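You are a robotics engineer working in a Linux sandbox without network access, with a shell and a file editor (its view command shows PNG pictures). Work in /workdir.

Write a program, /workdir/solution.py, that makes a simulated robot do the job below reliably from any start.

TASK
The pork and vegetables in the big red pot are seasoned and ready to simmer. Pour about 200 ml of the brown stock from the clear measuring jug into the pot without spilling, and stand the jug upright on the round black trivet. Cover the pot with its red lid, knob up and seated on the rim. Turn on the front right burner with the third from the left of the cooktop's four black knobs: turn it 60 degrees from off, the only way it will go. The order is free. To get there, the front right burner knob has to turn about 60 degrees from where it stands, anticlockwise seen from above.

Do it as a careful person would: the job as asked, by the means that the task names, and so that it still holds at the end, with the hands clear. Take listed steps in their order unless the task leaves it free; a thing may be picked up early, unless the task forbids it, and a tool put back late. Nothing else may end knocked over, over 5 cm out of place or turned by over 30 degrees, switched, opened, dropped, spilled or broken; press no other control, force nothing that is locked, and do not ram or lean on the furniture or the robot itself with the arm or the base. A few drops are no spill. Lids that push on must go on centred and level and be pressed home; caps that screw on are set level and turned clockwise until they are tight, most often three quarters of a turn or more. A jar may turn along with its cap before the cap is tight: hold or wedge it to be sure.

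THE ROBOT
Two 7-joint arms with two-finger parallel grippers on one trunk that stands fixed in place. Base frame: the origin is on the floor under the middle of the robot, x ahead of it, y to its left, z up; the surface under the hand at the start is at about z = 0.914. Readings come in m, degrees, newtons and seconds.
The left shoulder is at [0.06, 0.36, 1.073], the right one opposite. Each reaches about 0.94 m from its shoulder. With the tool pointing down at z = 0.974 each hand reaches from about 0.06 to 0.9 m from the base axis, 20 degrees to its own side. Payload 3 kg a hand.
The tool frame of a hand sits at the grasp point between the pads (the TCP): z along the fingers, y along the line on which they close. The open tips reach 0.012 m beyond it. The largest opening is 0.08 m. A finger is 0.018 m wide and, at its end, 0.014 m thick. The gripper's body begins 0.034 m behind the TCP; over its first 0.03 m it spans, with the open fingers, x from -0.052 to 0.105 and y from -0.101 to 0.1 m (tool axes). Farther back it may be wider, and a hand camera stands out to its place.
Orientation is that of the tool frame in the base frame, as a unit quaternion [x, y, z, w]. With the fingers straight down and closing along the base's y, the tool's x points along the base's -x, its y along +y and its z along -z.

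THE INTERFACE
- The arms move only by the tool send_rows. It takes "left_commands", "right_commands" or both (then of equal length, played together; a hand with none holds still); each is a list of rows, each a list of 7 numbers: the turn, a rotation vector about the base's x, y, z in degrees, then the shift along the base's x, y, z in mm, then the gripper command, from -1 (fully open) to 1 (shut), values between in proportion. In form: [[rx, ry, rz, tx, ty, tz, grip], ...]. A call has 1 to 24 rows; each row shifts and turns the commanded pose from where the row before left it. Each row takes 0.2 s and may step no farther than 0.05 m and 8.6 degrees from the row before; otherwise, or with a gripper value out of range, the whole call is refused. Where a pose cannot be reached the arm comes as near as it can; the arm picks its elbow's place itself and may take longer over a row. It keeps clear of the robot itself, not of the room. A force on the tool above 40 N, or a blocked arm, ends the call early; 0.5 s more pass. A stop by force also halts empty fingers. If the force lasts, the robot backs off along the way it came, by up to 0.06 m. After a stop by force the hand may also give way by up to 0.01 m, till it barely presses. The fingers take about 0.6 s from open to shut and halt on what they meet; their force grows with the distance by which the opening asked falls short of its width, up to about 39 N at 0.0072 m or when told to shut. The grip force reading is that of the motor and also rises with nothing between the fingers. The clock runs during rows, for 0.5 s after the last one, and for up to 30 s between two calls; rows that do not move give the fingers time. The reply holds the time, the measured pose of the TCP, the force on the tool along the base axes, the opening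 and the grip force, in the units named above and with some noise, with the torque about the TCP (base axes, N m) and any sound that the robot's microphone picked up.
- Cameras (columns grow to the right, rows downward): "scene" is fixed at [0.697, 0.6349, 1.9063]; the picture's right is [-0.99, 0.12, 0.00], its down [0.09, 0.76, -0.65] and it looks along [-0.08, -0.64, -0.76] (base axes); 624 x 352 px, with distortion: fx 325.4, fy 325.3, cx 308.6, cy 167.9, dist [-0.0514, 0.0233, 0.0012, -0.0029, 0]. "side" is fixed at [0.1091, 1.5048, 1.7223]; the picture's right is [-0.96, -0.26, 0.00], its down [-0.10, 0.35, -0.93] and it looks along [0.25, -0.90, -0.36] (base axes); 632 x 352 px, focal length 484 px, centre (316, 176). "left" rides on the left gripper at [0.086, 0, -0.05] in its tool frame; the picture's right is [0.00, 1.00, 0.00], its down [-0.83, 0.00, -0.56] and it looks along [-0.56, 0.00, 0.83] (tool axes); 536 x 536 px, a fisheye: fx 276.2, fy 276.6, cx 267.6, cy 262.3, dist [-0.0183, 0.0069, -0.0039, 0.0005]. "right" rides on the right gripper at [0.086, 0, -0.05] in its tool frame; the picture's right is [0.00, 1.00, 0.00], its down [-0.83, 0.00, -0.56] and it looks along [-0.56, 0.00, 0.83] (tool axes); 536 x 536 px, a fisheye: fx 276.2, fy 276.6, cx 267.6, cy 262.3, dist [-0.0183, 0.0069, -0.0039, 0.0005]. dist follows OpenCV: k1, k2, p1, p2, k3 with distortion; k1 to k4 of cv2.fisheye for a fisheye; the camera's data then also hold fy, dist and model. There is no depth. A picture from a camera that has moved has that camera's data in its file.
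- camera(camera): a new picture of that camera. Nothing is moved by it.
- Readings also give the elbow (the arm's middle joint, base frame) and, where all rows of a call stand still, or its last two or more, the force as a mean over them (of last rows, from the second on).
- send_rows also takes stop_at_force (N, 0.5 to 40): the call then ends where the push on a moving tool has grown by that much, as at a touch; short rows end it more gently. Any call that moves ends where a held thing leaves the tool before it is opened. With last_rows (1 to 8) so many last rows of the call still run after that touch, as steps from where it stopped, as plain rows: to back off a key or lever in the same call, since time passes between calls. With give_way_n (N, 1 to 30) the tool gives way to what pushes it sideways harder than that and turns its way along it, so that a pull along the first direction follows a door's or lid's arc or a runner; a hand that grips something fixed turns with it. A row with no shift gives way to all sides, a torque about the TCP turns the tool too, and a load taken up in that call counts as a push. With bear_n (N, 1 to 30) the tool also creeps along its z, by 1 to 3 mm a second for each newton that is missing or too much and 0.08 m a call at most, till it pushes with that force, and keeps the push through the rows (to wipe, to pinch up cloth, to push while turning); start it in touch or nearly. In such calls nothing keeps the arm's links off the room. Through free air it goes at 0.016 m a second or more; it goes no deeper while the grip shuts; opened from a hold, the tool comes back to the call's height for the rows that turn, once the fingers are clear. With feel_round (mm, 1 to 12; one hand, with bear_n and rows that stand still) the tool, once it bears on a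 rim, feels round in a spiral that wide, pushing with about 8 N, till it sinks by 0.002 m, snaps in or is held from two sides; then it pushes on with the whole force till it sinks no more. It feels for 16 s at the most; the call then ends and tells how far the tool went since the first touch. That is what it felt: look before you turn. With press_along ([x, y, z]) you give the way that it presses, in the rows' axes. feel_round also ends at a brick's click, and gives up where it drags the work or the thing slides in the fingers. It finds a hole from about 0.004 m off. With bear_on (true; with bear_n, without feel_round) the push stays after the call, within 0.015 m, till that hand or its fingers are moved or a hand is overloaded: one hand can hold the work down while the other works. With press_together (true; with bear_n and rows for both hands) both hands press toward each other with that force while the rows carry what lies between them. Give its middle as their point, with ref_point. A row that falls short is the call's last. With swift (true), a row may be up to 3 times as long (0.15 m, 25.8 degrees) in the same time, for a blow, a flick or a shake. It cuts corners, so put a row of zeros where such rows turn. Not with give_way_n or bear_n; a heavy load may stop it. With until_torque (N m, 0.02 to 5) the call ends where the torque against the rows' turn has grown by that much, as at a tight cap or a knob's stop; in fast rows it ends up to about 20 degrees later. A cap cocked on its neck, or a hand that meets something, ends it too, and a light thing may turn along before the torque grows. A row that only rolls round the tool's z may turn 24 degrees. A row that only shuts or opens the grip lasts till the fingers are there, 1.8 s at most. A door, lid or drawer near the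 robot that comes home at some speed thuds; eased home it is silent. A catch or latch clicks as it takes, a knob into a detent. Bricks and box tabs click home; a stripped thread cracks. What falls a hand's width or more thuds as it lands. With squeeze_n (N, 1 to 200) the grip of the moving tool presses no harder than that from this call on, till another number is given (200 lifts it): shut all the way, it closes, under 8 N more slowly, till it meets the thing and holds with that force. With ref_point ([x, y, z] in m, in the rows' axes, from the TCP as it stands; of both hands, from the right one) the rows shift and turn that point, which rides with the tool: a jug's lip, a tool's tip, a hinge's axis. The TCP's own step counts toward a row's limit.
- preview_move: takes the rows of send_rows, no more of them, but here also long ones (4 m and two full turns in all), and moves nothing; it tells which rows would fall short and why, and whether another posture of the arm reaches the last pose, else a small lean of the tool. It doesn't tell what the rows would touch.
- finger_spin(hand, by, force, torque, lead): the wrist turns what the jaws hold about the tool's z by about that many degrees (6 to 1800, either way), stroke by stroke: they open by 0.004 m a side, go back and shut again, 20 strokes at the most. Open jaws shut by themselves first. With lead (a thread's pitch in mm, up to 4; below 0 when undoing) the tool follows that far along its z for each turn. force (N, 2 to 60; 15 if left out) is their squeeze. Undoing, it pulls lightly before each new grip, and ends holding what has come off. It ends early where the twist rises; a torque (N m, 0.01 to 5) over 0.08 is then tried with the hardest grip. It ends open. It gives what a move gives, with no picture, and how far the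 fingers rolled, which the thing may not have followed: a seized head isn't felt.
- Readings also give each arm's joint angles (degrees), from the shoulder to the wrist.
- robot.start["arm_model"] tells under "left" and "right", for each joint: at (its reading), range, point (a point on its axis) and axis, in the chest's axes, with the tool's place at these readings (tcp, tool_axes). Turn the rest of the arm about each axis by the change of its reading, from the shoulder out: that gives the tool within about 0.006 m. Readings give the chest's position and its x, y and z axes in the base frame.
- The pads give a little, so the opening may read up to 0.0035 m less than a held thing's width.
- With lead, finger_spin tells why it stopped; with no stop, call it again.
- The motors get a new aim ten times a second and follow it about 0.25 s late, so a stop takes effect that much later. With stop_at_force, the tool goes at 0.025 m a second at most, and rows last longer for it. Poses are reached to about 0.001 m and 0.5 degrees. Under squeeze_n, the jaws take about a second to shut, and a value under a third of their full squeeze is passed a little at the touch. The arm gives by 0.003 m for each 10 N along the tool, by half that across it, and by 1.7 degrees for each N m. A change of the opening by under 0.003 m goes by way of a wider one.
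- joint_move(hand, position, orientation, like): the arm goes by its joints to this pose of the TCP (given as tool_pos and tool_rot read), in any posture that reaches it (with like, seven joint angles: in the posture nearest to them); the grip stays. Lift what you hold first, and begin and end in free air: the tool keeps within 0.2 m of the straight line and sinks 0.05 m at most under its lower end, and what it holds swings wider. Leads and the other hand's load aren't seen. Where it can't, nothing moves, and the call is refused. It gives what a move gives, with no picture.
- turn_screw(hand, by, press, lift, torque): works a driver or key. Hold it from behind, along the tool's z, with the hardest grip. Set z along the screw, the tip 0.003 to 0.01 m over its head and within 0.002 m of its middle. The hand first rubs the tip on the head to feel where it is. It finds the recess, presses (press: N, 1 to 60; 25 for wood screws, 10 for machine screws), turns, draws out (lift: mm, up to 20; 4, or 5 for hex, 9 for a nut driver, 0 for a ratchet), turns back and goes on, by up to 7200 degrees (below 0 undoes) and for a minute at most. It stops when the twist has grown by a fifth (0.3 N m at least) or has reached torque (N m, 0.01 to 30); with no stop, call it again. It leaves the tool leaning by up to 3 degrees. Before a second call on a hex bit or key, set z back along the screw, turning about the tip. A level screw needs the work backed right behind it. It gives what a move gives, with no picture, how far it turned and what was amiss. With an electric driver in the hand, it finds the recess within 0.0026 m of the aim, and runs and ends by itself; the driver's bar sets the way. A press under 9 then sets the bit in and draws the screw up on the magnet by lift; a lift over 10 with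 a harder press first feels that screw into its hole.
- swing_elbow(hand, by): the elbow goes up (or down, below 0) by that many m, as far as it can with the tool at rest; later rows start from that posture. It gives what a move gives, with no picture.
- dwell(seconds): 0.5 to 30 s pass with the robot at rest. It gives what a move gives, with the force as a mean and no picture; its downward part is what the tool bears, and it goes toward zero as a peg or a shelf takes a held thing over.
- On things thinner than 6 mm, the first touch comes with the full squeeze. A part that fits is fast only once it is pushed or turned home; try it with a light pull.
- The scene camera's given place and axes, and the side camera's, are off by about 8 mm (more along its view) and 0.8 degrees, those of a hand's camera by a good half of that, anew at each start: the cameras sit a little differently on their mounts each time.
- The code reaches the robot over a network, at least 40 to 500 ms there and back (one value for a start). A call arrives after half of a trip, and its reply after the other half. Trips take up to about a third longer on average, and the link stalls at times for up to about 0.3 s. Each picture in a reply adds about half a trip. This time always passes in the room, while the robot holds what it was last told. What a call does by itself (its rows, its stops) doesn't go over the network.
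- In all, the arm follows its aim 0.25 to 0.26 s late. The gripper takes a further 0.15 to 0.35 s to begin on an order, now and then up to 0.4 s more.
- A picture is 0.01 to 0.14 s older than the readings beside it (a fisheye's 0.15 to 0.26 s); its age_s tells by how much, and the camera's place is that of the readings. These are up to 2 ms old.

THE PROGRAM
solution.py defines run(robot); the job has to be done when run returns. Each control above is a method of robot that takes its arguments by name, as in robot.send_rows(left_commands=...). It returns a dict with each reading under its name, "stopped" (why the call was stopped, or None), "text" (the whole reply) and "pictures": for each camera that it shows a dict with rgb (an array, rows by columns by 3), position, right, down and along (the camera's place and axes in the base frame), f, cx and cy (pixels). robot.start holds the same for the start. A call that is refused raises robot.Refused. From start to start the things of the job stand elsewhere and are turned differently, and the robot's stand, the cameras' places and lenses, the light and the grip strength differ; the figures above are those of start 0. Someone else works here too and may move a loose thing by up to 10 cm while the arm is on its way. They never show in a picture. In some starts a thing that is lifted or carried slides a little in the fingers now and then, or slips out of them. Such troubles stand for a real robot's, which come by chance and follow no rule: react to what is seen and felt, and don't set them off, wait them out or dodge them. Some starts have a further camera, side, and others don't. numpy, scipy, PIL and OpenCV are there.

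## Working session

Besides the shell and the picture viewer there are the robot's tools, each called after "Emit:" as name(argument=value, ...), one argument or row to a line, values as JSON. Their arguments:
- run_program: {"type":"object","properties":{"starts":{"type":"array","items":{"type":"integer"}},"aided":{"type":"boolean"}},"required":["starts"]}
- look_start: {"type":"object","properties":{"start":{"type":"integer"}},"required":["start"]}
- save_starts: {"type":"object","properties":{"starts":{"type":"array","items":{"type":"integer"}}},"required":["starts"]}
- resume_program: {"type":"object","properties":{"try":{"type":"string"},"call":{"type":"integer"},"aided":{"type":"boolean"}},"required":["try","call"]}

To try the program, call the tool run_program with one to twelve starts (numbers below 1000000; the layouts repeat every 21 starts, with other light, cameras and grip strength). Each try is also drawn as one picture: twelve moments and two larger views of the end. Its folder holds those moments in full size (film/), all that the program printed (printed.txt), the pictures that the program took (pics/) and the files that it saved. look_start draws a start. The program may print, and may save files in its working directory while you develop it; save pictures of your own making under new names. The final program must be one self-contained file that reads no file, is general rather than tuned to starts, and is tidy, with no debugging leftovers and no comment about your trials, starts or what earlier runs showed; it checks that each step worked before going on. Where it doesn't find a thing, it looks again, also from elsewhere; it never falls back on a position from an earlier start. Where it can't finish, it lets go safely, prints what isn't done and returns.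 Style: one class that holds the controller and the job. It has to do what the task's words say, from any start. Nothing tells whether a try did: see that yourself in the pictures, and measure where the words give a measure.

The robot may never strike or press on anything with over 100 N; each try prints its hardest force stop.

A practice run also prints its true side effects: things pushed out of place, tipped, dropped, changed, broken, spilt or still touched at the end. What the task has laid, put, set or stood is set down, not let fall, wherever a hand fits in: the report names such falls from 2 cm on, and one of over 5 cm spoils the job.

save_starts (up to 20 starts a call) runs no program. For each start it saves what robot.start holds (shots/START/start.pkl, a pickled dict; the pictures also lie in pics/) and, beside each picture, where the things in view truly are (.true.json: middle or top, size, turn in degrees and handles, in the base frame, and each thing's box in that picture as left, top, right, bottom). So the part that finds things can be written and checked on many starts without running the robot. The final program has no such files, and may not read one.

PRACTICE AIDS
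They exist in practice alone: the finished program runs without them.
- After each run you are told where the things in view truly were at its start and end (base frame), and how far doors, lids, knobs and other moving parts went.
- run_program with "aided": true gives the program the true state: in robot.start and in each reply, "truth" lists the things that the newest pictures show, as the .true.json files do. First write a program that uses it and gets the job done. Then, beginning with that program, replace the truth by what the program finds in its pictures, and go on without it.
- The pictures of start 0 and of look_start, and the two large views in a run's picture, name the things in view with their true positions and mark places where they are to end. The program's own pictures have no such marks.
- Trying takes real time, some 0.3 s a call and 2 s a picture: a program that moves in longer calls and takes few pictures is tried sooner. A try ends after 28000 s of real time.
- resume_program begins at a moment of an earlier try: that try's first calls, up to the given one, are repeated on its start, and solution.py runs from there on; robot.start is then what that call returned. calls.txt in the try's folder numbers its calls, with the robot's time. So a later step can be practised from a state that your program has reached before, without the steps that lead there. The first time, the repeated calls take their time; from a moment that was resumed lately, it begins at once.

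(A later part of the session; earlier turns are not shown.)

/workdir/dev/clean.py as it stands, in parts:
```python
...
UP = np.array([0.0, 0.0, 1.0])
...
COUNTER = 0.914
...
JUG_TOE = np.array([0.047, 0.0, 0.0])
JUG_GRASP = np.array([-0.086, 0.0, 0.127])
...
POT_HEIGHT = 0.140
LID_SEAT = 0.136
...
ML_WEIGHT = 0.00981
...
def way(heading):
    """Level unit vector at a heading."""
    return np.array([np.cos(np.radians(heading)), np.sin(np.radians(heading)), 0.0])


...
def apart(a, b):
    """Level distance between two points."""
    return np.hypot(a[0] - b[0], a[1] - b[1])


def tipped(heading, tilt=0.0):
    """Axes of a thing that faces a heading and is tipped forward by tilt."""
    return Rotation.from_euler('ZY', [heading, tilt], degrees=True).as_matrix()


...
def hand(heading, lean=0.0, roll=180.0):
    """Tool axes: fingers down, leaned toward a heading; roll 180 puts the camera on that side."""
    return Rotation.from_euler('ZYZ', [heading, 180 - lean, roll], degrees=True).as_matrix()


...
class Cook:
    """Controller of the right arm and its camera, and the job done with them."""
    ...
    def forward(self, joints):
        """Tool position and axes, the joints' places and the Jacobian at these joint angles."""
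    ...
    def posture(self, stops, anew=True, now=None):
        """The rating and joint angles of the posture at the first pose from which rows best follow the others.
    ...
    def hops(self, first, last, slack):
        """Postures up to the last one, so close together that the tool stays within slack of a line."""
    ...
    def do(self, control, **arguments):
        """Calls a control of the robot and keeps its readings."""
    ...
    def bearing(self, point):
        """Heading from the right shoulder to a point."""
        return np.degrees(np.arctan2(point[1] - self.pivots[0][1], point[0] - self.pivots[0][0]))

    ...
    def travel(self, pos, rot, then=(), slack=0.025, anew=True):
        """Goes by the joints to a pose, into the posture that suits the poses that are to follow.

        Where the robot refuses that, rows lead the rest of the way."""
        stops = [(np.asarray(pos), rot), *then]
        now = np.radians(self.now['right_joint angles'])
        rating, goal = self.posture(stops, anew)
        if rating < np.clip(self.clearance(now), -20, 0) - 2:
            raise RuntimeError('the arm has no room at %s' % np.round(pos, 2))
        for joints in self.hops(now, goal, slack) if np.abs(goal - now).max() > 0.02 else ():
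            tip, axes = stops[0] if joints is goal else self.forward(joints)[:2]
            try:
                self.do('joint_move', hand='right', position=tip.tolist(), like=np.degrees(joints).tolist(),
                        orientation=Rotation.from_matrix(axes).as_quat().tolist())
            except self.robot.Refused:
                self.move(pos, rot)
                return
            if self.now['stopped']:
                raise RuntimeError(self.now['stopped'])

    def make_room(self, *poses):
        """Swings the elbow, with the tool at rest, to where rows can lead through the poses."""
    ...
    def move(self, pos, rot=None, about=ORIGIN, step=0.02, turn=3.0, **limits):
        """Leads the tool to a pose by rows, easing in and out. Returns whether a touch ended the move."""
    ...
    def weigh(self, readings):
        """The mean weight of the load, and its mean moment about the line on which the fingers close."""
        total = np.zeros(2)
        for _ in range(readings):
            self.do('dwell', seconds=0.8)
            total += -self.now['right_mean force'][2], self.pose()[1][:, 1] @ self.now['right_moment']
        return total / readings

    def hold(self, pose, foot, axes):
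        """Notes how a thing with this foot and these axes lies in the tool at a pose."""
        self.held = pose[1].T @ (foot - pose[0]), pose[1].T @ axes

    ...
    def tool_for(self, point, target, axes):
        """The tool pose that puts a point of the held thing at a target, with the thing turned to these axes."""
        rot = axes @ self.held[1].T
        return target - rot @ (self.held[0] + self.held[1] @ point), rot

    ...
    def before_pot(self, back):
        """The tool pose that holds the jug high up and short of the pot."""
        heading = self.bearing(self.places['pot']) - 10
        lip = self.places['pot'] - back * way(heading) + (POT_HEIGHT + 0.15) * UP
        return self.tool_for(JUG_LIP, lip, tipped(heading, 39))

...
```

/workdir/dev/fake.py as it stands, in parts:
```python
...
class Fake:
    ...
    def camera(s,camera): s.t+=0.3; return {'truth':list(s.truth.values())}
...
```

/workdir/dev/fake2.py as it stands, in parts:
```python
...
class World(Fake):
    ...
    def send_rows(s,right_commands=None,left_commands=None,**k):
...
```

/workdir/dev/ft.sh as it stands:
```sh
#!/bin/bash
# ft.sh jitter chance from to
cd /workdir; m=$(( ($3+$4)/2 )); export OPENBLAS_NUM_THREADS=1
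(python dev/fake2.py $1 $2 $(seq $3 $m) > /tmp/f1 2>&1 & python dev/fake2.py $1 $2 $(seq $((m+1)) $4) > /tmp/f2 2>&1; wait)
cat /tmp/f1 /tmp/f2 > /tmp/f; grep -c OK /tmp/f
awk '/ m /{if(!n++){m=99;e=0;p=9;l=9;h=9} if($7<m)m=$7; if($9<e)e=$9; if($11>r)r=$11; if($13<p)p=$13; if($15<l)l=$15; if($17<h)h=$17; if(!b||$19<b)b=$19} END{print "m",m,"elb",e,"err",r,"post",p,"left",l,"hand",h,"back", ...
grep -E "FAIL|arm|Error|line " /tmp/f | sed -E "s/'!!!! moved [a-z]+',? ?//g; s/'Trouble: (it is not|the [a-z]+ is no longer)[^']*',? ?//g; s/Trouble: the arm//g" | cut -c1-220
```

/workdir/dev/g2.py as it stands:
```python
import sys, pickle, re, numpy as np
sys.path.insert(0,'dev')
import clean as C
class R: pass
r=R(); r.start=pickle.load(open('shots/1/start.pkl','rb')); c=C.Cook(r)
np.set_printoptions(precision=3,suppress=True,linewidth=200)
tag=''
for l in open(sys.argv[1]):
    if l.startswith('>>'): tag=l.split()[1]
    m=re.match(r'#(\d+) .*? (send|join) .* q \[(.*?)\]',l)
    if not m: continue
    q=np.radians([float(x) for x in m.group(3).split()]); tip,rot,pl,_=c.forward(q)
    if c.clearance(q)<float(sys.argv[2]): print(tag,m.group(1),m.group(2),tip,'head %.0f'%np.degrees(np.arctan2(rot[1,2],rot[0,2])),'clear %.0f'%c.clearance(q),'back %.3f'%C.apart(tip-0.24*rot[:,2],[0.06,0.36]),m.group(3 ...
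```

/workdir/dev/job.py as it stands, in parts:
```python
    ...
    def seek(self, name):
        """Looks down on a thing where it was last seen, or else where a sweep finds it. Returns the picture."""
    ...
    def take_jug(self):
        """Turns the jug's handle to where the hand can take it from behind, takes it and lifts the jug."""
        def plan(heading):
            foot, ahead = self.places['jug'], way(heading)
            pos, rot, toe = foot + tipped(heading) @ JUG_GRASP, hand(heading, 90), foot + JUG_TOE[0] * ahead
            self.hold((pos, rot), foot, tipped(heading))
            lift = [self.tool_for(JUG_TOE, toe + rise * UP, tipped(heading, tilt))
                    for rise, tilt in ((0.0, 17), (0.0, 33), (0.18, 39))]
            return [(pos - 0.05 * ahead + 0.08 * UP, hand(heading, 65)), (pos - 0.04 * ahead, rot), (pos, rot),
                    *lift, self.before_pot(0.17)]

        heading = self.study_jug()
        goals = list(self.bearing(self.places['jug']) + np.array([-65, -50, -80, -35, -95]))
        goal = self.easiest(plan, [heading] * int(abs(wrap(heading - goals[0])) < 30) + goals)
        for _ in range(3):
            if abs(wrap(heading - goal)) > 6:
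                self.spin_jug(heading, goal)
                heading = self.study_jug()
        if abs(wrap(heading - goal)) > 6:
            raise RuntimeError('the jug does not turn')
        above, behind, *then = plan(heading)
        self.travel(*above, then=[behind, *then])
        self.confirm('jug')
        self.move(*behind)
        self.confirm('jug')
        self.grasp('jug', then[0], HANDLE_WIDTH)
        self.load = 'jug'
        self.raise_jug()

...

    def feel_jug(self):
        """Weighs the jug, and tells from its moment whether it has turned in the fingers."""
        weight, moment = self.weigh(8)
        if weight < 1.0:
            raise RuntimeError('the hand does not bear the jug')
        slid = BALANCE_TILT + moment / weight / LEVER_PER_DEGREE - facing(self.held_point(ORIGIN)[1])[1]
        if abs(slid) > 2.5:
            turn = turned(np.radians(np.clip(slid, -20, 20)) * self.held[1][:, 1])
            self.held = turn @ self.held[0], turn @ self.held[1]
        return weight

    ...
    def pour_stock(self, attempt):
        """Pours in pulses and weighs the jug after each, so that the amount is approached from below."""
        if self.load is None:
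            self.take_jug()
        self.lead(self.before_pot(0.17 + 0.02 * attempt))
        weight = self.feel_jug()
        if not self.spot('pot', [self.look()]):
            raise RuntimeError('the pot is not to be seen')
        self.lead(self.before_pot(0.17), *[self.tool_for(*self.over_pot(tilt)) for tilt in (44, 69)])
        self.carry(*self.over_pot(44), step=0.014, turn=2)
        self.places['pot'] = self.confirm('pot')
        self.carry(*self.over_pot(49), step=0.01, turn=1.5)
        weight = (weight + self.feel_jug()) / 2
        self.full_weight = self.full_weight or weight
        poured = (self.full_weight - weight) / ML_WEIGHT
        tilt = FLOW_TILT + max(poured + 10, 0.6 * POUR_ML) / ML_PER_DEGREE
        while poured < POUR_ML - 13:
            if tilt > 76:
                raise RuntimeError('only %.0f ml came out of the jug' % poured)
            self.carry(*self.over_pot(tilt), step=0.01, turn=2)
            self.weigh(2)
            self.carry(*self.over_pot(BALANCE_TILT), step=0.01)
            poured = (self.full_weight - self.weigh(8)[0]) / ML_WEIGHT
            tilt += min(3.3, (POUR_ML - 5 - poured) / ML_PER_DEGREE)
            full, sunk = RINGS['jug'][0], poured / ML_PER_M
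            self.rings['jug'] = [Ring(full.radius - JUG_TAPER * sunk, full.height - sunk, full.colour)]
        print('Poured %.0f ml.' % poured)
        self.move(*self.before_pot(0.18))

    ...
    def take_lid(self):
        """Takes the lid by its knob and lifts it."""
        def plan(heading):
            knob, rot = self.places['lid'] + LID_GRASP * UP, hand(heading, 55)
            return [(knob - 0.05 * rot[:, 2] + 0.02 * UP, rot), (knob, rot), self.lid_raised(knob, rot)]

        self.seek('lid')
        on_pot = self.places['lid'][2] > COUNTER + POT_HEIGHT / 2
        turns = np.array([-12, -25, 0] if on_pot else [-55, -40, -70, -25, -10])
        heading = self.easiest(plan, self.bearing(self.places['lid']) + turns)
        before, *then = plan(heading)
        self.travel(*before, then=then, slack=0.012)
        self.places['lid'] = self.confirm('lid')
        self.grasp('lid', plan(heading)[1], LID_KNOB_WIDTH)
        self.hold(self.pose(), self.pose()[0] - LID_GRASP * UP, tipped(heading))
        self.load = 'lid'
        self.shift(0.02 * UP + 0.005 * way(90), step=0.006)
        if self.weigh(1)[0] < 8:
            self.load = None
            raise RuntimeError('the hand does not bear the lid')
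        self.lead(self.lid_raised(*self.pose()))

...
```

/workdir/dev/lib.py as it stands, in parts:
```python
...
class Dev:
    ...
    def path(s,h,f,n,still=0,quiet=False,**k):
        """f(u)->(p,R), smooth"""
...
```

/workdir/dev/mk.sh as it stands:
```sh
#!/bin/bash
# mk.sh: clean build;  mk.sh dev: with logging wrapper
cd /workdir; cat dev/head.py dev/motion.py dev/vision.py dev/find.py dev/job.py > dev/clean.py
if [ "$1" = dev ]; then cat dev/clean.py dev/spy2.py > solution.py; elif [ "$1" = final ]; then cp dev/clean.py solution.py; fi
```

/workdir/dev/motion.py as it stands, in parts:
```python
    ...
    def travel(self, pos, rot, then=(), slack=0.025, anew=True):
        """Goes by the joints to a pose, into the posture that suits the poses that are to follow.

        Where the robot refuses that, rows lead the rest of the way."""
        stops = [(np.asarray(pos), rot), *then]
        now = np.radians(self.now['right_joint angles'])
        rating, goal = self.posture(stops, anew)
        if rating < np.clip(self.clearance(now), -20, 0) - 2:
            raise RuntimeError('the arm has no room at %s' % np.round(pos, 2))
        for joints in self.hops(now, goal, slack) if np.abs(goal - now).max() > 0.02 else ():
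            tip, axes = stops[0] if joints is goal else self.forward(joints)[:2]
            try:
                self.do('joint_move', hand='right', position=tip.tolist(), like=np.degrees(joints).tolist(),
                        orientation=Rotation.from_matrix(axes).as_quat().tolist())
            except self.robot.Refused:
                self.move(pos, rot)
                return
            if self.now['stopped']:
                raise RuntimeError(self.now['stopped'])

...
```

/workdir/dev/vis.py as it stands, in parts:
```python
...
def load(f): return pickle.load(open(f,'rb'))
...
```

```bash
cd /workdir; python - <<'E'
p='dev/motion.py'; s=open(p).read()
old=s[s.index("        for joints in self.hops(now, goal, slack)"):s.index("            if self.now['stopped']:\n                raise RuntimeError(self.now['stopped'])\n\n    def make_room")]
new='''        hops = self.hops(now, goal, slack) if np.abs(goal - now).max() > 0.02 else []
        for last, joints in zip([now, *hops], hops):
            tip, axes = stops[0] if joints is goal else self.forward(joints)[:2]
            try:
                self.do('joint_move', hand='right', position=tip.tolist(), like=np.degrees(joints).tolist(),
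                        orientation=Rotation.from_matrix(axes).as_quat().tolist())
            except self.robot.Refused:
                self.move(*self.forward((last + joints) / 2)[:2])
                self.move(tip, axes)
'''
s=s.replace(old,new).replace("Where the robot refuses that, rows lead the rest of the way.","Where the robot refuses a hop, rows lead the tool the same way.")
open(p,'w').write(s)
E
dev/mk.sh; cat > dev/g3.py <<'E'
import sys, pickle, re, numpy as np
sys.path.insert(0,'dev')
from clean import *
class R: pass
r=R(); r.start=pickle.load(open('shots/1/start.pkl','rb')); c=Cook(r)
c.places['pot']=np.array([0.85,-0.35,COUNTER])
c.now=dict(c.now); c.now['right_joint angles']=[13,-24,54,134,-37,67,-74]
def plan(heading):
    foot, ahead = c.places['jug'], way(heading)
    pos, rot, toe = foot + tipped(heading) @ JUG_GRASP, hand(heading, 90), foot + JUG_TOE[0] * ahead
    c.hold((pos, rot), foot, tipped(heading))
    lift = [c.tool_for(JUG_TOE, toe + rise * UP, tipped(heading, tilt)) for rise, tilt in ((0.0, 17), (0.0, 33), (0.18, 39))]
    return [(pos - 0.05 * ahead + 0.08 * UP, hand(heading, 65)), (pos - 0.04 * ahead, rot), (pos, rot), *lift, c.before_pot(0.17)]
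T=(-5,-20,-35,-50,-65,-80,-95,-110,-125)
print(' '*14,T)
for x,y in (0.40,-0.1),(0.40,-0.05),(0.40,0.0),(0.40,0.05),(0.40,0.1),(0.44,0.0),(0.44,0.05),(0.44,0.1),(0.48,0.05),(0.48,0.1):
    c.places['jug']=np.array([x,y,COUNTER]); b=c.bearing(c.places['jug'])
    print(x,y,'b%.0f'%b,' '.join('%4.0f'%c.posture(plan(b+t))[0] for t in T),flush=True)
E
python dev/g3.py; python - <<'E'
import json,glob
J=[];T=[]
for n in range(21):
    t={}
    for f in glob.glob(f'/workdir/shots/{n}/pics/*.true.json'):
        for x in json.load(open(f))['things']: t[x['name']]=x
    print(n,[round(v,2) for v in t['stock jug']['centre'][:2]],[round(v,2) for v in t['trivet']['centre'][:2]],[round(v,2) for v in t['pot lid']['centre'][:2]],[round(v,2) for v in t['red pot rim']['top'][:2]])
E
```

```text
               (-5, -20, -35, -50, -65, -80, -95, -110, -125)
0.4 -0.1 b37  -50  -50  -19  -17  -10    1    8   10    8
0.4 -0.05 b42  -50  -50  -17  -19   -8    1    2   11   10
0.4 0.0 b47  -50  -12  -17  -19   -5    0   -9    2    7
0.4 0.05 b50  -17   -8  -13  -16   -5   -9  -20   -9  -50
0.4 0.1 b54  -50    7  -14  -10   -5  -19  -50  -19  -50
0.44 0.0 b43  -14   -5   -3   -5    3    2    2   15  -50
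0.44 0.05 b47  -13    8   -5   -2    4   -8   -6    4  -50
0.44 0.1 b50   -8   13   -4    3    3  -18  -12  -50  -50
0.48 0.05 b44   -7   14    5   11   11   -1    7   -1  -50
0.48 0.1 b48   -6   19    7   12    2  -10   -1  -50  -50
0 [0.56, -0.12] [0.52, 0.24] [0.54, -0.37] [0.9, -0.4]
1 [0.46, -0.06] [0.47, 0.36] [0.45, -0.34] [0.85, -0.35]
2 [0.47, -0.09] [0.53, 0.27] [0.52, -0.45] [0.9, -0.4]
3 [0.47, -0.17] [0.54, 0.24] [0.51, -0.5] [0.9, -0.45]
4 [0.53, -0.05] [0.59, 0.32] [0.57, -0.39] [0.95, -0.35]
5 [0.56, -0.11] [0.55, 0.22] [0.54, -0.37] [0.9, -0.4]
6 [0.44, -0.04] [0.49, 0.33] [0.49, -0.32] [0.85, -0.35]
7 [0.42, -0.1] [0.47, 0.2] [0.49, -0.37] [0.85, -0.4]
8 [0.48, -0.06] [0.52, 0.21] [0.53, -0.45] [0.9, -0.4]
9 [0.47, -0.12] [0.51, 0.13] [0.47, -0.41] [0.85, -0.4]
10 [0.52, 0.02] [0.55, 0.31] [0.51, -0.44] [0.9, -0.4]
11 [0.59, -0.07] [0.57, 0.14] [0.59, -0.37] [0.95, -0.4]
12 [0.47, -0.07] [0.44, 0.24] [0.49, -0.32] [0.85, -0.35]
13 [0.52, 0.02] [0.49, 0.22] [0.47, -0.45] [0.85, -0.45]
14 [0.47, -0.07] [0.55, 0.23] [0.54, -0.38] [0.9, -0.35]
15 [0.6, -0.05] [0.61, 0.35] [0.55, -0.33] [0.95, -0.35]
16 [0.52, -0.14] [0.5, 0.32] [0.54, -0.42] [0.9, -0.4]
17 [0.45, -0.08] [0.52, 0.21] [0.47, -0.33] [0.85, -0.35]
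18 [0.49, -0.1] [0.51, 0.13] [0.54, -0.37] [0.9, -0.4]
19 [0.54, -0.16] [0.58, 0.11] [0.59, -0.42] [0.95, -0.45]
20 [0.47, -0.07] [0.49, 0.21] [0.54, -0.37] [0.9, -0.4]
```

```bash
cd /workdir; sed -i 's/np.array(\[-65, -50, -80, -35, -95\])/np.array([-65, -50, -80, -35, -95, -110, -20])/' dev/job.py; dev/mk.sh; REFUSE=0.1 timeout 570 dev/ft.sh 0 0 0 20 | tail -30
```

```text
21
m 10.9 elb -0.391 err 0.0002 post 0.0401 left 0.221 hand 0.0306 back 0.147
```

```bash
cd /workdir; timeout 578 dev/ft.sh 0.1 0.05 21 76 | tail -30
```

```text
53
m 7.46 elb -0.417 err 0.014 post 0.101 left 0.181 hand 0.0306 back 0.134
25 FAIL t228 c143 cpu24 m 14.5 elb -0.36 err 0.014 post 0.215 left 0.289 hand 0.0742 back 0.237 [' has no room at [0.57 0.32 1.16].', ' has no room at [0.58 0.32 1.18].', ' has no room at [0.58 0.32 1.2 ].', ' has no roo
48 FAIL t131 c81 cpu52 m 35.9 elb -0.389 err 0.000186 post 0.141 left 0.326 hand 0.0517 back 0.232 [' has no room at [0.33 0.15 1.12].', ' has no room at [0.33 0.15 1.12].', ' has no room at [0.33 0.15 1.12].', ' has no 
54 FAIL t137 c83 cpu40 m 22.4 elb -0.393 err 0.00019 post 0.143 left 0.323 hand 0.095 back 0.229 [' has no room at [0.27 0.08 1.12].', ' has no room at [0.27 0.08 1.12].', ' has no room at [0.27 0.08 1.12].', ' has no ro
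```

```bash
cd /workdir; sed -i 's/if rating < np.clip(self.clearance(now), -20, 0) - 2:/if rating < np.clip(self.clearance(now) - 2, -20, -6):/' dev/motion.py; dev/mk.sh; (python dev/fake2.py 0.1 0.05 48 25 | cut -c1-250 & python dev/fake2.py 0.1 0.05 54 | cut -c1-250; wait); python dev/g2.py /tmp/fake.log 5
```

```text
54 OK t302 c178 cpu9 m 9.78 elb -0.383 err 0.000198 post 0.0846 left 0.247 hand 0.072 back 0.188 ['!!!! moved jug']
48 OK t296 c174 cpu25 m 10.8 elb -0.378 err 0.0002 post 0.12 left 0.147 hand 0.0517 back 0.115 ['!!!! moved jug']
25 FAIL t228 c143 cpu29 m 14.5 elb -0.36 err 0.014 post 0.215 left 0.289 hand 0.0742 back 0.237 ['Trouble: the arm has no room at [0.57 0.32 1.16].', 'Trouble: the arm has no room at [0.58 0.32 1.18].', 'Trouble: the arm has no room at [0.58 0.32 1.2
seek 39 join [0.275 0.083 1.128] head -21 clear 4 back 0.210  78  -6   4 124 -51  83 -59
seek 40 join [0.272 0.084 1.122] head -22 clear -4 back 0.194  30  -3  55 124 -58  89 -54
confirm 42 send [0.287 0.077 1.044] head -23 clear -0 back 0.190  41  23  51 125 -83 118 -35
```

```bash
cd /workdir; python - <<'E'
p='dev/job.py'; s=open(p).read()
def rep(a,b):
    global s
    assert s.count(a)==1,a
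    s=s.replace(a,b)
rep('''    def feel_jug(self):
        """Weighs the jug, and tells from its moment whether it has turned in the fingers."""''','''    def feel_jug(self, doubt=2.5):
        """Weighs the jug, and tells from its moment whether it has turned in the fingers by more than doubt."""''')
rep("if abs(slid) > 2.5:","if abs(slid) > doubt:")
rep("poured = (self.full_weight - self.weigh(8)[0]) / ML_WEIGHT","poured = (self.full_weight - self.feel_jug(doubt=5)) / ML_WEIGHT")
rep('''        self.seek('lid')
        on_pot = self.places['lid'][2] > COUNTER + POT_HEIGHT / 2
''','''        on_pot = apart(self.places['lid'], self.places['pot']) < 0.1
        self.places['lid'] = np.r_[self.places['lid'][:2], COUNTER + on_pot * LID_SEAT]
        self.seek('lid')
''')
open(p,'w').write(s)
E
dev/mk.sh dev; timeout 560 dev/ft.sh 0 0 0 20 | tail; awk 'length>120' dev/clean.py
```

```text
21
m 10.9 elb -0.391 err 0.0002 post 0.138 left 0.226 hand 0.0306 back 0.146
```

Emit:
run_program(
  starts=[421,429,430,432,433,435],
)

```text
start 421: the program ran to its end; ended at 364 s after 216 calls; force stops 0; side effects: none; picture: runs/017_start421/film.png
truly, at the start (base frame, m): stock jug middle [0.461, -0.063, 0.986], turned -62.0 degrees; cast iron pot middle [0.85, -0.35, 0.999], turned -97.0 degrees; trivet middle [0.468, 0.365, 0.923], turned -92.0 degrees; pot lid middle [0.45, -0.341, 0.948], turned 3.0 degrees; red pot rim top [0.85, -0.35, 1.054], turned -90.0 degrees; front right burner knob middle [0.669, -0.228, 0.925], turned to 0.0 degrees (shut 0.0, open 150.0)
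truly, at the end (base frame, m): stock jug middle [0.443, 0.35, 1.004], turned -149.0 degrees; cast iron pot middle [0.85, -0.35, 0.999], turned -97.0 degrees; trivet middle [0.468, 0.365, 0.923], turned -92.0 degrees; pot lid middle [0.851, -0.349, 1.084], turned 58.0 degrees; red pot rim top [0.85, -0.35, 1.054], turned -90.0 degrees; front right burner knob middle [0.669, -0.228, 0.925], turned to 59.0 degrees (shut 0.0, open 150.0); rear right burner knob middle [0.669, -0.328, 0.925], turned to 0.0 degrees (shut 0.0, open 150.0); wooden spatula middle [0.789, -0.152, 0.923], turned 3.0 degrees; saucepan lid middle [0.815, 0.036, 1.059], turned 45.0 degrees; front left burner knob middle [0.669, 0.057, 0.925], turned to 0.0 degrees (shut 0.0, open 150.0)
truly, parts that move: front right burner knob turns from 0 (shut) to 150 (open) degrees: 0 at the start, 0 to 59 on the way, 59 at the end; rear right burner knob turns from 0 (shut) to 150 (open) degrees: 0 at the start, 0 to 0 on the way, 0 at the end; front left burner knob turns from 0 (shut) to 150 (open) degrees: 0 at the start, 0 to 0 on the way, 0 at the end; rear left burner knob turns from 0 (shut) to 150 (open) degrees: 0 at the start, 0 to 0 on the way, 0 at the end; oven mode dial turns from 0 (shut) to 270 (open) degrees: 0 at the start, 0 to 0 on the way, 0 at the end; oven temperature dial turns from 0 (shut) to 260 (open) degrees: 0 at the start, 0 to 0 on the way, 0 at the end; pepper mill crank turns from 0 (shut) to 360 (open) degrees: 0 at the start, 0 to 0 on the way, 0 at the end; top drawer slides from 0 (shut) to 475 (open) mm: 0 at the start, 0 to 0 on the way, 0 at the end
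Poured 205 ml.
The job is done.

start 429: the program ran to its end; ended at 400 s after 214 calls; force stops 0; side effects: none; picture: runs/017_start429/film.png
truly, at the start (base frame, m): stock jug middle [0.466, -0.121, 0.986], turned 170.0 degrees; cast iron pot middle [0.85, -0.4, 0.999], turned -98.0 degrees; trivet middle [0.513, 0.132, 0.923], turned -17.0 degrees; pot lid middle [0.471, -0.408, 0.948], turned -94.0 degrees; red pot rim top [0.85, -0.4, 1.054], turned -90.0 degrees; front right burner knob middle [0.669, -0.278, 0.925], turned to 0.0 degrees (shut 0.0, open 150.0); saucepan lid middle [0.815, -0.014, 1.059], turned 45.0 degrees; front left burner knob middle [0.669, 0.007, 0.925], turned to 0.0 degrees (shut 0.0, open 150.0); rear left burner knob middle [0.669, 0.107, 0.925], turned to 0.0 degrees (shut 0.0, open 150.0); coarse salt cap middle [0.685, 0.24, 0.989], turned -78.0 degrees
truly, at the end (base frame, m): stock jug middle [0.495, 0.129, 1.004], turned -173.0 degrees; cast iron pot middle [0.85, -0.4, 0.999], turned -98.0 degrees; trivet middle [0.513, 0.132, 0.923], turned -17.0 degrees; pot lid middle [0.849, -0.4, 1.084], turned -48.0 degrees; red pot rim top [0.85, -0.4, 1.054], turned -90.0 degrees; front right burner knob middle [0.669, -0.278, 0.925], turned to 58.6 degrees (shut 0.0, open 150.0); rear right burner knob middle [0.669, -0.378, 0.925], turned to 0.0 degrees (shut 0.0, open 150.0); front left burner knob middle [0.669, 0.007, 0.925], turned to 0.0 degrees (shut 0.0, open 150.0); saucepan lid middle [0.815, -0.014, 1.059], turned 45.0 degrees; wooden spatula middle [0.789, -0.202, 0.923], turned 3.0 degrees
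truly, parts that move: front right burner knob turns from 0 (shut) to 150 (open) degrees: 0 at the start, 0 to 58.7 on the way, 58.6 at the end; front left burner knob turns from 0 (shut) to 150 (open) degrees: 0 at the start, 0 to 0 on the way, 0 at the end; rear left burner knob turns from 0 (shut) to 150 (open) degrees: 0 at the start, 0 to 0 on the way, 0 at the end; rear right burner knob turns from 0 (shut) to 150 (open) degrees: 0 at the start, 0 to 0 on the way, 0 at the end; oven mode dial turns from 0 (shut) to 270 (open) degrees: 0 at the start, 0 to 0 on the way, 0 at the end; oven temperature dial turns from 0 (shut) to 260 (open) degrees: 0 at the start, 0 to 0 on the way, 0 at the end; pepper mill crank turns from 0 (shut) to 360 (open) degrees: 0 at the start, 0 to 0 on the way, 0 at the end
Poured 199 ml.
The job is done.

start 430: the program ran to its end; ended at 275 s after 196 calls; force stops 0; side effects: stock jug tipped; spilled 446 ml or g; stock jug was dropped, not set down; something was spilt; picture: runs/017_start430/film.png
truly, at the start (base frame, m): stock jug middle [0.516, 0.017, 0.986], turned -142.0 degrees; cast iron pot middle [0.9, -0.4, 0.999], turned -98.0 degrees; trivet middle [0.552, 0.308, 0.923], turned -75.0 degrees; pot lid middle [0.51, -0.44, 0.948], turned 7.0 degrees; red pot rim top [0.9, -0.4, 1.054], turned -90.0 degrees; front right burner knob middle [0.719, -0.278, 0.925], turned to 0.0 degrees (shut 0.0, open 150.0); coarse salt cap middle [0.735, 0.24, 0.989], turned -78.0 degrees
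truly, at the end (base frame, m): stock jug middle [0.534, -0.138, 0.962], turned -122.0 degrees; cast iron pot middle [0.9, -0.4, 0.999], turned -98.0 degrees; trivet middle [0.552, 0.308, 0.923], turned -75.0 degrees; pot lid middle [0.51, -0.44, 0.948], turned 7.0 degrees; red pot rim top [0.9, -0.4, 1.054], turned -90.0 degrees; front right burner knob middle [0.719, -0.278, 0.925], turned to 0.0 degrees (shut 0.0, open 150.0); rear right burner knob middle [0.719, -0.378, 0.925], turned to 0.0 degrees (shut 0.0, open 150.0); front left burner knob middle [0.719, 0.007, 0.925], turned to 0.0 degrees (shut 0.0, open 150.0)
truly, parts that move: front right burner knob turns from 0 (shut) to 150 (open) degrees: 0 at the start, 0 to 0 on the way, 0 at the end; rear right burner knob turns from 0 (shut) to 150 (open) degrees: 0 at the start, 0 to 0 on the way, 0 at the end; front left burner knob turns from 0 (shut) to 150 (open) degrees: 0 at the start, 0 to 0 on the way, 0 at the end; rear left burner knob turns from 0 (shut) to 150 (open) degrees: 0 at the start, 0 to 0 on the way, 0 at the end; oven mode dial turns from 0 (shut) to 270 (open) degrees: 0 at the start, 0 to 0 on the way, 0 at the end; pepper mill crank turns from 0 (shut) to 360 (open) degrees: 0 at the start, 0 to 0 on the way, 0 at the end; oven temperature dial turns from 0 (shut) to 260 (open) degrees: 0 at the start, 0 to 0 on the way, 0 at the end; top drawer slides from 0 (shut) to 475 (open) mm: 0 at the start, 0 to 0 on the way, 0 at the end
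Trouble: the jug slipped out.
Trouble: the jug is not to be seen.
Trouble: the jug is not to be seen.
Trouble: the jug is not to be seen.
Trouble: the jug is not to be seen.
Not done: pouring the stock, standing the jug on the trivet, covering the pot, turning on the burner.

start 432: the program ran to its end; ended at 323 s after 216 calls; force stops 0; side effects: none; picture: runs/017_start432/film.png
truly, at the start (base frame, m): stock jug middle [0.474, -0.07, 0.986], turned 80.0 degrees; cast iron pot middle [0.85, -0.35, 0.999], turned -97.0 degrees; trivet middle [0.437, 0.239, 0.923], turned 95.0 degrees; pot lid middle [0.49, -0.321, 0.948], turned -90.0 degrees; red pot rim top [0.85, -0.35, 1.054], turned -90.0 degrees; front right burner knob middle [0.669, -0.228, 0.925], turned to 0.0 degrees (shut 0.0, open 150.0); front left burner knob middle [0.669, 0.057, 0.925], turned to 0.0 degrees (shut 0.0, open 150.0); saucepan lid middle [0.815, 0.036, 1.059], turned 45.0 degrees; rear left burner knob middle [0.669, 0.157, 0.925], turned to 0.0 degrees (shut 0.0, open 150.0)
truly, at the end (base frame, m): stock jug middle [0.418, 0.223, 1.004], turned -137.0 degrees; cast iron pot middle [0.85, -0.35, 0.999], turned -98.0 degrees; trivet middle [0.437, 0.239, 0.923], turned 95.0 degrees; pot lid middle [0.851, -0.35, 1.084], turned -52.0 degrees; red pot rim top [0.85, -0.35, 1.054], turned -90.0 degrees; front right burner knob middle [0.669, -0.228, 0.925], turned to 59.0 degrees (shut 0.0, open 150.0); rear right burner knob middle [0.669, -0.328, 0.925], turned to 0.0 degrees (shut 0.0, open 150.0); wooden spatula middle [0.789, -0.152, 0.923], turned 3.0 degrees; saucepan lid middle [0.815, 0.036, 1.059], turned 45.0 degrees; front left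 burner knob middle [0.669, 0.057, 0.925], turned to 0.0 degrees (shut 0.0, open 150.0)
truly, parts that move: front right burner knob turns from 0 (shut) to 150 (open) degrees: 0 at the start, 0 to 59 on the way, 59 at the end; front left burner knob turns from 0 (shut) to 150 (open) degrees: 0 at the start, 0 to 0 on the way, 0 at the end; rear left burner knob turns from 0 (shut) to 150 (open) degrees: 0 at the start, 0 to 0 on the way, 0 at the end; rear right burner knob turns from 0 (shut) to 150 (open) degrees: 0 at the start, 0 to 0 on the way, 0 at the end; oven mode dial turns from 0 (shut) to 270 (open) degrees: 0 at the start, 0 to 0 on the way, 0 at the end; oven temperature dial turns from 0 (shut) to 260 (open) degrees: 0 at the start, 0 to 0 on the way, 0 at the end; pepper mill crank turns from 0 (shut) to 360 (open) degrees: 0 at the start, 0 to 0 on the way, 0 at the end
Poured 193 ml.
The job is done.

start 433: the program ran to its end; ended at 342 s after 215 calls; force stops 0; side effects: none; picture: runs/017_start433/film.png
truly, at the start (base frame, m): stock jug middle [0.516, 0.018, 0.986], turned -3.0 degrees; cast iron pot middle [0.85, -0.45, 0.999], turned -97.0 degrees; trivet middle [0.49, 0.221, 0.923], turned -154.0 degrees; pot lid middle [0.472, -0.452, 0.948], turned 85.0 degrees; red pot rim top [0.85, -0.45, 1.054], turned -90.0 degrees; front right burner knob middle [0.669, -0.328, 0.925], turned to 0.0 degrees (shut 0.0, open 150.0)
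truly, at the end (base frame, m): stock jug middle [0.475, 0.215, 1.004], turned -167.0 degrees; cast iron pot middle [0.85, -0.45, 0.999], turned -97.0 degrees; trivet middle [0.49, 0.221, 0.923], turned -154.0 degrees; pot lid middle [0.851, -0.452, 1.084], turned 134.0 degrees; red pot rim top [0.85, -0.45, 1.054], turned -90.0 degrees; front right burner knob middle [0.669, -0.328, 0.925], turned to 59.5 degrees (shut 0.0, open 150.0); front left burner knob middle [0.669, -0.043, 0.925], turned to 0.0 degrees (shut 0.0, open 150.0); saucepan lid middle [0.815, -0.064, 1.059], turned 45.0 degrees; rear right burner knob middle [0.669, -0.428, 0.925], turned to 0.0 degrees (shut 0.0, open 150.0); wooden spatula middle [0.789, -0.252, 0.923], turned 3.0 degrees; rear left burner knob middle [0.669, 0.057, 0.925], turned to 0.0 degrees (shut 0.0, open 150.0)
truly, parts that move: front right burner knob turns from 0 (shut) to 150 (open) degrees: 0 at the start, 0 to 59.5 on the way, 59.5 at the end; rear right burner knob turns from 0 (shut) to 150 (open) degrees: 0 at the start, 0 to 0 on the way, 0 at the end; front left burner knob turns from 0 (shut) to 150 (open) degrees: 0 at the start, 0 to 0 on the way, 0 at the end; rear left burner knob turns from 0 (shut) to 150 (open) degrees: 0 at the start, 0 to 0 on the way, 0 at the end; oven mode dial turns from 0 (shut) to 270 (open) degrees: 0 at the start, 0 to 0 on the way, 0 at the end; pepper mill crank turns from 0 (shut) to 360 (open) degrees: 0 at the start, 0 to 0 on the way, 0 at the end; top drawer slides from 0 (shut) to 475 (open) mm: 0 at the start, 0 to 0 on the way, 0 at the end; oven temperature dial turns from 0 (shut) to 260 (open) degrees: 0 at the start, 0 to 0 on the way, 0 at the end
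Poured 194 ml.
The job is done.

start 435: the program ran to its end; ended at 293 s after 187 calls; force stops 0; side effects: none; picture: runs/017_start435/film.png
truly, at the start (base frame, m): stock jug middle [0.601, -0.048, 0.986], turned 150.0 degrees; cast iron pot middle [0.95, -0.35, 0.999], turned -98.0 degrees; trivet middle [0.606, 0.353, 0.923], turned 75.0 degrees; pot lid middle [0.55, -0.334, 0.948], turned 2.0 degrees; red pot rim top [0.95, -0.35, 1.054], turned -90.0 degrees; front right burner knob middle [0.769, -0.228, 0.925], turned to 0.0 degrees (shut 0.0, open 150.0)
truly, at the end (base frame, m): stock jug middle [0.591, 0.349, 1.004], turned -168.0 degrees; cast iron pot middle [0.95, -0.35, 0.999], turned -98.0 degrees; trivet middle [0.606, 0.353, 0.923], turned 75.0 degrees; pot lid middle [0.951, -0.35, 1.084], turned 42.0 degrees; red pot rim top [0.95, -0.35, 1.054], turned -90.0 degrees; front right burner knob middle [0.769, -0.228, 0.925], turned to 60.2 degrees (shut 0.0, open 150.0); rear right burner knob middle [0.769, -0.328, 0.925], turned to 0.0 degrees (shut 0.0, open 150.0)
truly, parts that move: front right burner knob turns from 0 (shut) to 150 (open) degrees: 0 at the start, 0 to 60.3 on the way, 60.2 at the end; rear right burner knob turns from 0 (shut) to 150 (open) degrees: 0 at the start, 0 to 0 on the way, 0 at the end; front left burner knob turns from 0 (shut) to 150 (open) degrees: 0 at the start, 0 to 0 on the way, 0 at the end; oven mode dial turns from 0 (shut) to 270 (open) degrees: 0 at the start, 0 to 0 on the way, 0 at the end; rear left burner knob turns from 0 (shut) to 150 (open) degrees: 0 at the start, 0 to 0 on the way, 0 at the end; oven temperature dial turns from 0 (shut) to 260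 (open) degrees: 0 at the start, 0 to 0 on the way, 0 at the end; pepper mill crank turns from 0 (shut) to 360 (open) degrees: 0 at the start, 0 to 0 on the way, 0 at the end; top drawer slides from 0 (shut) to 475 (open) mm: 0 at the start, 0 to 0 on the way, 0 at the end
Poured 202 ml.
The job is done.
```

```bash
cd /workdir; awk '/>> raise_jug/{p=1} p' runs/017_start430/log.txt | cut -c1-330 | head -24; echo; grep -B8 '>> raise_jug' runs/017_start430/log.txt | cut -c1-250
```

```text
>> raise_jug []
#60  94.1  210+11 send 0.5350 0.0278 1.0937 F [1.0, -0.2, -6.2] M [0.05, 0.15, -0.02] mF  g 31.9 w 0.0221 q [ 14   9  40 116 -71  67 -65] elb -0.283   
#61  95.3  221+4 send 0.5378 0.0244 1.1141 F [-0.5, 0.3, -6.1] M [0.04, 0.19, 0.01] mF  g 32.1 w 0.0221 q [ 13   6  39 115 -67  66 -69] elb -0.285   
#62  96.5  225+3 join 0.5379 0.0242 1.1136 F [-0.4, 0.2, -6.3] M [0.05, 0.13, 0.0] mF  g 32.0 w 0.0221 q [  4   8  49 115 -68  67 -69] elb -0.291   
#63  99.2  228+77 send 0.5507 0.0203 1.2776 F [0.0, -0.5, 0.0] M [0.02, 0.02, 0.0] mF  g 25.6 w 0.0002 q [  3   1  48  99 -53  73 -91] elb -0.297  stopped in row 9 (right hand): the held thing left the tool; the commanded pose is now the measured one 
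   TEXT ['heard: thud']
Trouble: the jug slipped out.
>> recover []
#64 100.3  306+39 dwel 0.5507 0.0203 1.2775 F [0.2, 0.7, -0.5] M [0.01, -0.01, 0.04] mF [-0.32, -0.14, -0.18] g 25.5 w 0.0002 q [  3   1  48  99 -53  73 -91] elb -0.297   
#65 101.5  345+17 send 0.5507 0.0203 1.2775 F [0.0, -0.5, 0.0] M [0.01, -0.02, 0.01] mF [0.03, 0.07, -0.23] g 0.1 w 0.0279 q [  3   1  48  99 -53  73 -91] elb -0.297   
#66 103.0  363+20 send 0.5178 0.0362 1.3074 F [-1.2, -0.2, -0.2] M [0.03, 0.01, -0.01] mF  g 0.1 w 0.0279 q [  5   0  49  96 -52  78 -92] elb -0.293   
>> pour_stock [1]
>> study_jug []
>> seek ['jug']
#67 104.5  383+21 send 0.5177 0.0363 1.3073 F [-0.4, -0.6, -0.2] M [0.0, -0.04, 0.03] mF [0.15, 0.0, 0.08] g 0.1 w 0.0797 q [  5   0  49  96 -52  78 -92] elb -0.293   
#68 106.3  404+39 join 0.4799 0.0377 1.1658 F [-0.4, 0.6, 1.0] M [0.04, 0.05, 0.01] mF  g 0.0 w 0.0797 q [   5   -5   42  113  -18   60 -114] elb -0.300   
#69 107.3  443+4 dwel 0.4800 0.0376 1.1653 F [0.1, -0.8, -0.3] M [0.01, -0.02, -0.01] mF [0.33, 0.18, 0.02] g 0.1 w 0.0797 q [   5   -5   42  113  -18   60 -114] elb -0.300   
    snap_16_view
   == candidates [] [[0.058, [0.4175, 0.0228, 0.914]], [0.044, [0.5961, -0.0468, 0.914]], [0.0, [0.5999, -0.1008, 0.914]]] 
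#71 109.9  475+10 join 0.5083 -0.0923 1.2251 F [-0.4, 0.0, -0.4] M [-0.03, 0.0, 0.01] mF  g 0.1 w 0.0797 q [ -4  -9  35 105  -4  82 -49] elb -0.313   
#72 112.2  485+9 join 0.5371 -0.2210 1.2862 F [0.1, 0.4, -0.6] M [-0.03, -0.01, 0.0] mF  g 0.3 w 0.0797 q [-14  -3  28  88   4 104  14] elb -0.335   
#73 113.3  494+23 dwel 0.5371 -0.2209 1.2862 F [-0.6, 0.0, -1.6] M [-0.01, 0.0, -0.01] mF [0.08, 0.02, -0.08] g 0.0 w 0.0797 q [-14  -3  28  88   4 104  14] elb -0.335   
    snap_17_sweep
#75 115.9  542+6 join 0.4909 -0.0247 1.2799 F [0.3, -0.5, -1.1] M [0.0, 0.0, 0.01] mF  g 0.1 w 0.0797 q [  0  -1  37  89   1  92 -53] elb -0.308   

   == fit confirm [0.5263, 0.0309, 0.914] tilt [-0. -0.] agree 0.84
#55  85.2  191+5 send 0.4099 0.0852 1.0411 F [-0.5, -0.1, -0.1] M [-0.01, 0.01, 0.02] mF  g 0.1 w 0.0801 q [ 36  26  42 119 -93 109 -40] elb -0.202   
>> confirm ['jug']
#56  86.3  196+2 dwel 0.4099 0.0850 1.0412 F [0.6, 0.2, -0.5] M [0.01, 0.04, 0.03] mF [0.0, 0.09, -0.13] g 0.1 w 0.0801 q [ 36  25  42 119 -93 109 -40] elb -0.202   
    snap_15_confirm
   == fit confirm [0.5257, 0.0309, 0.914] tilt [0. 0.] agree 0.56
#58  88.9  200+5 send 0.4498 0.0664 1.0403 F [0.6, 0.0, -0.7] M [-0.03, 0.01, -0.01] mF  g 0.1 w 0.0801 q [ 33  24  39 120 -96 104 -41] elb -0.213   
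#59  90.7  205+5 send 0.4499 0.0660 1.0398 F [0.6, 0.3, 0.2] M [0.01, -0.02, -0.03] mF [0.02, -0.22, -0.01] g 32.1 w 0.0221 q [ 33  24  39 120 -96 105 -41] elb -0.215   
>> raise_jug []
```

View /workdir/runs/017_start430/film.png

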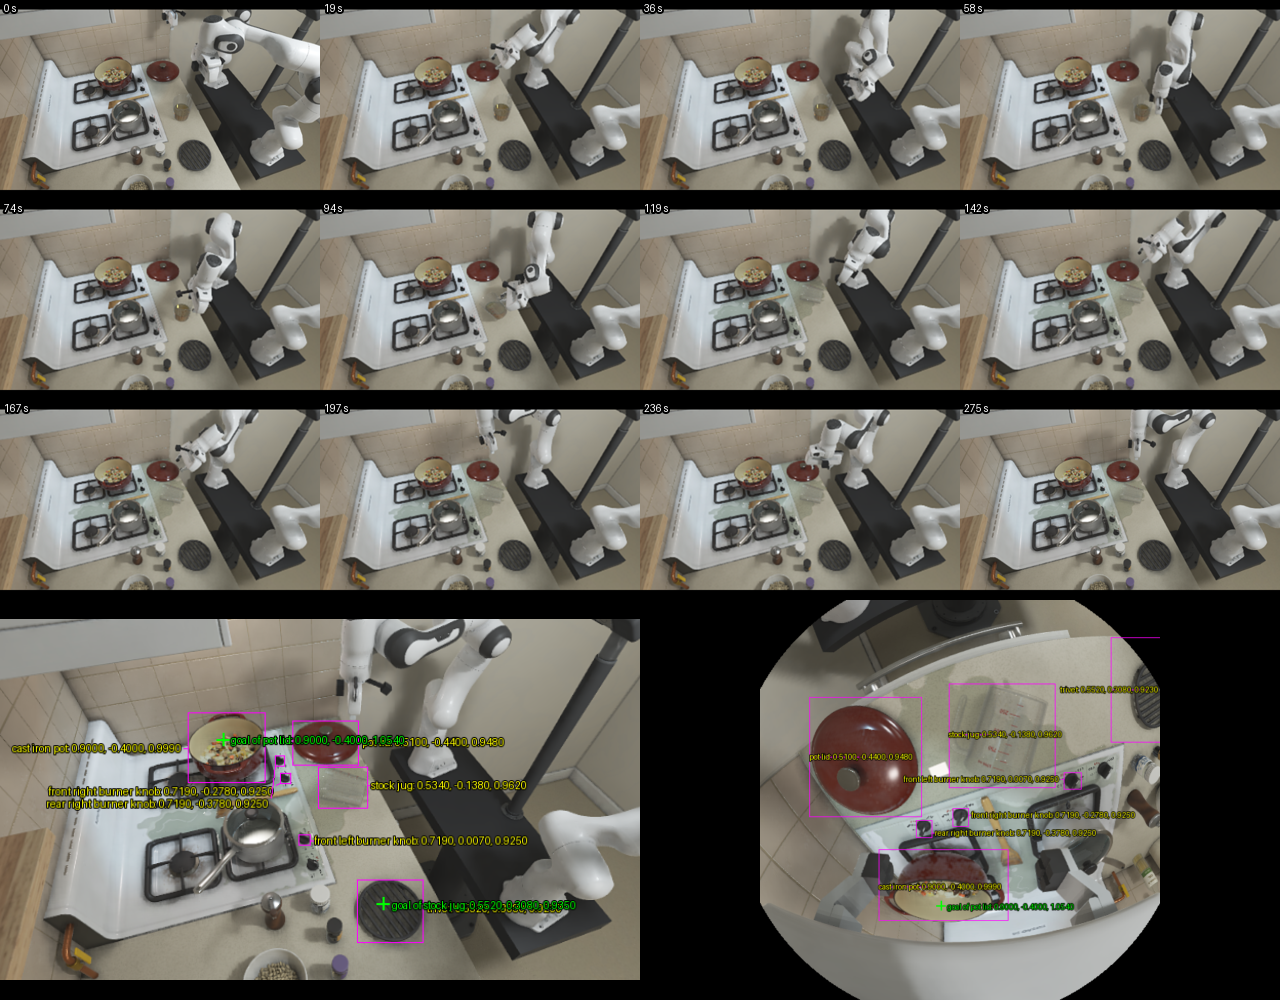

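```bash
cd /workdir; sed -n '58,64p' runs/017_start430/calls.txt; cat > dev/x2.py <<'E'


def run(robot):
    s = robot.start
    print(s['clock'], s['right_tool_pos'], s['right_gripper_width'])
    for i in range(17):
        r = robot.send_rows(right_commands=[[0, 0, 0, 0.4, -0.1, 5, 1]] * 2)
        print(i, r['clock'], r['right_tool_pos'], r['right_wrist_force'], r['right_moment'], r['right_gripper_width'], r['right_grasp_force'], r['stopped'], r.get('sound'))
        if r['stopped'] or r['right_gripper_width'] < 0.01:
            break
        p = robot.camera(camera='right')['pictures']['right']
        cv2.imwrite('lift_%02d.png' % i, p['rgb'][..., ::-1])
E
cat dev/clean.py dev/x2.py > solution.py
```

```text
58 88.9 s send_rows
59 90.7 s send_rows
60 94.1 s send_rows
61 95.3 s send_rows
62 96.5 s joint_move
63 99.2 s send_rows
64 100.3 s dwell
```

Emit:
resume_program(
  try="017_start430",
  call=62,
  aided=true,
)

```text
start 430: the program ran to its end; ended at 106 s after 15 calls; force stops 0; side effects: stock jug tipped; spilled 442 ml or g; stock jug was dropped, not set down; something was spilt; picture: runs/018_start430/film.png
truly, at the start (base frame, m): stock jug middle [0.516, 0.017, 0.986], turned -142.0 degrees; cast iron pot middle [0.9, -0.4, 0.999], turned -98.0 degrees; trivet middle [0.552, 0.308, 0.923], turned -75.0 degrees; pot lid middle [0.51, -0.44, 0.948], turned 7.0 degrees; red pot rim top [0.9, -0.4, 1.054], turned -90.0 degrees; front right burner knob middle [0.719, -0.278, 0.925], turned to 0.0 degrees (shut 0.0, open 150.0); coarse salt cap middle [0.735, 0.24, 0.989], turned -78.0 degrees
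truly, at the end (base frame, m): stock jug middle [0.576, -0.04, 0.981], turned -116.0 degrees; cast iron pot middle [0.9, -0.4, 0.999], turned -98.0 degrees; trivet middle [0.552, 0.308, 0.923], turned -75.0 degrees; pot lid middle [0.51, -0.44, 0.948], turned 7.0 degrees; red pot rim top [0.9, -0.4, 1.054], turned -90.0 degrees; front right burner knob middle [0.719, -0.278, 0.925], turned to 0.0 degrees (shut 0.0, open 150.0); front left burner knob middle [0.719, 0.007, 0.925], turned to 0.0 degrees (shut 0.0, open 150.0); rear left burner knob middle [0.719, 0.107, 0.925], turned to 0.0 degrees (shut 0.0, open 150.0); coarse salt cap middle [0.735, 0.24, 0.989], turned -78.0 degrees; saucepan lid middle [0.865, -0.014, 1.059], turned 45.0 degrees; coarse salt jar middle [0.735, 0.24, 0.954], turned -78.0 degrees; saucepan middle [0.924, 0.045, 0.993], turned 45.0 degrees; black pepper cap middle [0.725, 0.335, 0.995], turned -70.0 degrees; burner grate middle [0.865, -0.014, 0.929], turned -90.0 degrees; pepper mill crank middle [0.865, 0.256, 1.047], turned to 0.0 degrees (shut 0.0, open 360.0); oven mode dial middle [0.367, -0.03, 0.812], turned to 0.0 degrees (shut 0.0, open 270.0)
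truly, parts that move: front right burner knob turns from 0 (shut) to 150 (open) degrees: 0 at the start, 0 to 0 on the way, 0 at the end; rear right burner knob turns from 0 (shut) to 150 (open) degrees: 0 at the start, 0 to 0 on the way, 0 at the end; front left burner knob turns from 0 (shut) to 150 (open) degrees: 0 at the start, 0 to 0 on the way, 0 at the end; rear left burner knob turns from 0 (shut) to 150 (open) degrees: 0 at the start, 0 to 0 on the way, 0 at the end; oven mode dial turns from 0 (shut) to 270 (open) degrees: 0 at the start, 0 to 0 on the way, 0 at the end; pepper mill crank turns from 0 (shut) to 360 (open) degrees: 0 at the start, 0 to 0 on the way, 0 at the end; oven temperature dial turns from 0 (shut) to 260 (open) degrees: 0 at the start, 0 to 0 on the way, 0 at the end; top drawer slides from 0 (shut) to 475 (open) mm: 0 at the start, 0 to 0 on the way, 0 at the end
96.5 [0.5379, 0.0242, 1.1135] 0.0218
0 97.5 [0.5376, 0.0243, 1.1236] [0.1, -0.2, -6.3] [0.05, 0.12, 0.01] 0.0218 31.8 None None
1 98.7 [0.5397, 0.0238, 1.1343] [0.6, 0.8, -5.9] [0.08, 0.1, 0.03] 0.0218 32.1 None None
2 100.0 [0.5402, 0.0247, 1.1435] [-0.2, 0.5, -6.4] [0.1, 0.14, -0.02] 0.0218 32.1 None None
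3 101.2 [0.5415, 0.0251, 1.1537] [-0.8, 0.0, -6.4] [0.08, 0.1, 0.01] 0.0218 31.7 None None
4 102.5 [0.5413, 0.0237, 1.1637] [0.5, 0.8, -6.6] [0.03, 0.1, 0.01] 0.0218 32.2 None None
5 103.7 [0.5424, 0.0234, 1.1747] [0.3, 0.3, -6.8] [0.05, 0.13, 0.04] 0.0218 32.7 None None
6 104.9 [0.5421, 0.0235, 1.1841] [0.1, 0.1, -5.7] [0.05, 0.14, 0.0] 0.0218 32.3 None None
7 106.3 [0.5439, 0.0225, 1.1947] [-0.5, -0.4, 0.5] [0.01, -0.01, -0.03] 0.0 24.6 None None
```

```bash
cd /workdir/runs/018_start430; ls . film; python - <<'E'
import cv2,numpy as np
ims=[cv2.imread('lift_%02d.png'%i)[230:480,140:400] for i in (0,3,5,6)]
ims=[cv2.resize(i,None,fx=2,fy=2,interpolation=cv2.INTER_CUBIC) for i in ims]
cv2.imwrite('/tmp/m.png',np.vstack([np.hstack(ims[:2]),np.hstack(ims[2:])]))
E
```

```text
.:
calls.txt
film
film.png
lift_00.png
lift_01.png
lift_02.png
lift_03.png
lift_04.png
lift_05.png
lift_06.png
pics
printed.txt
solution.py

film:
00_0s.png
01_13s.png
02_19s.png
03_30s.png
04_47s.png
05_52s.png
06_63s.png
07_68s.png
08_82s.png
09_94s.png
10_100s.png
11_106s.png
```

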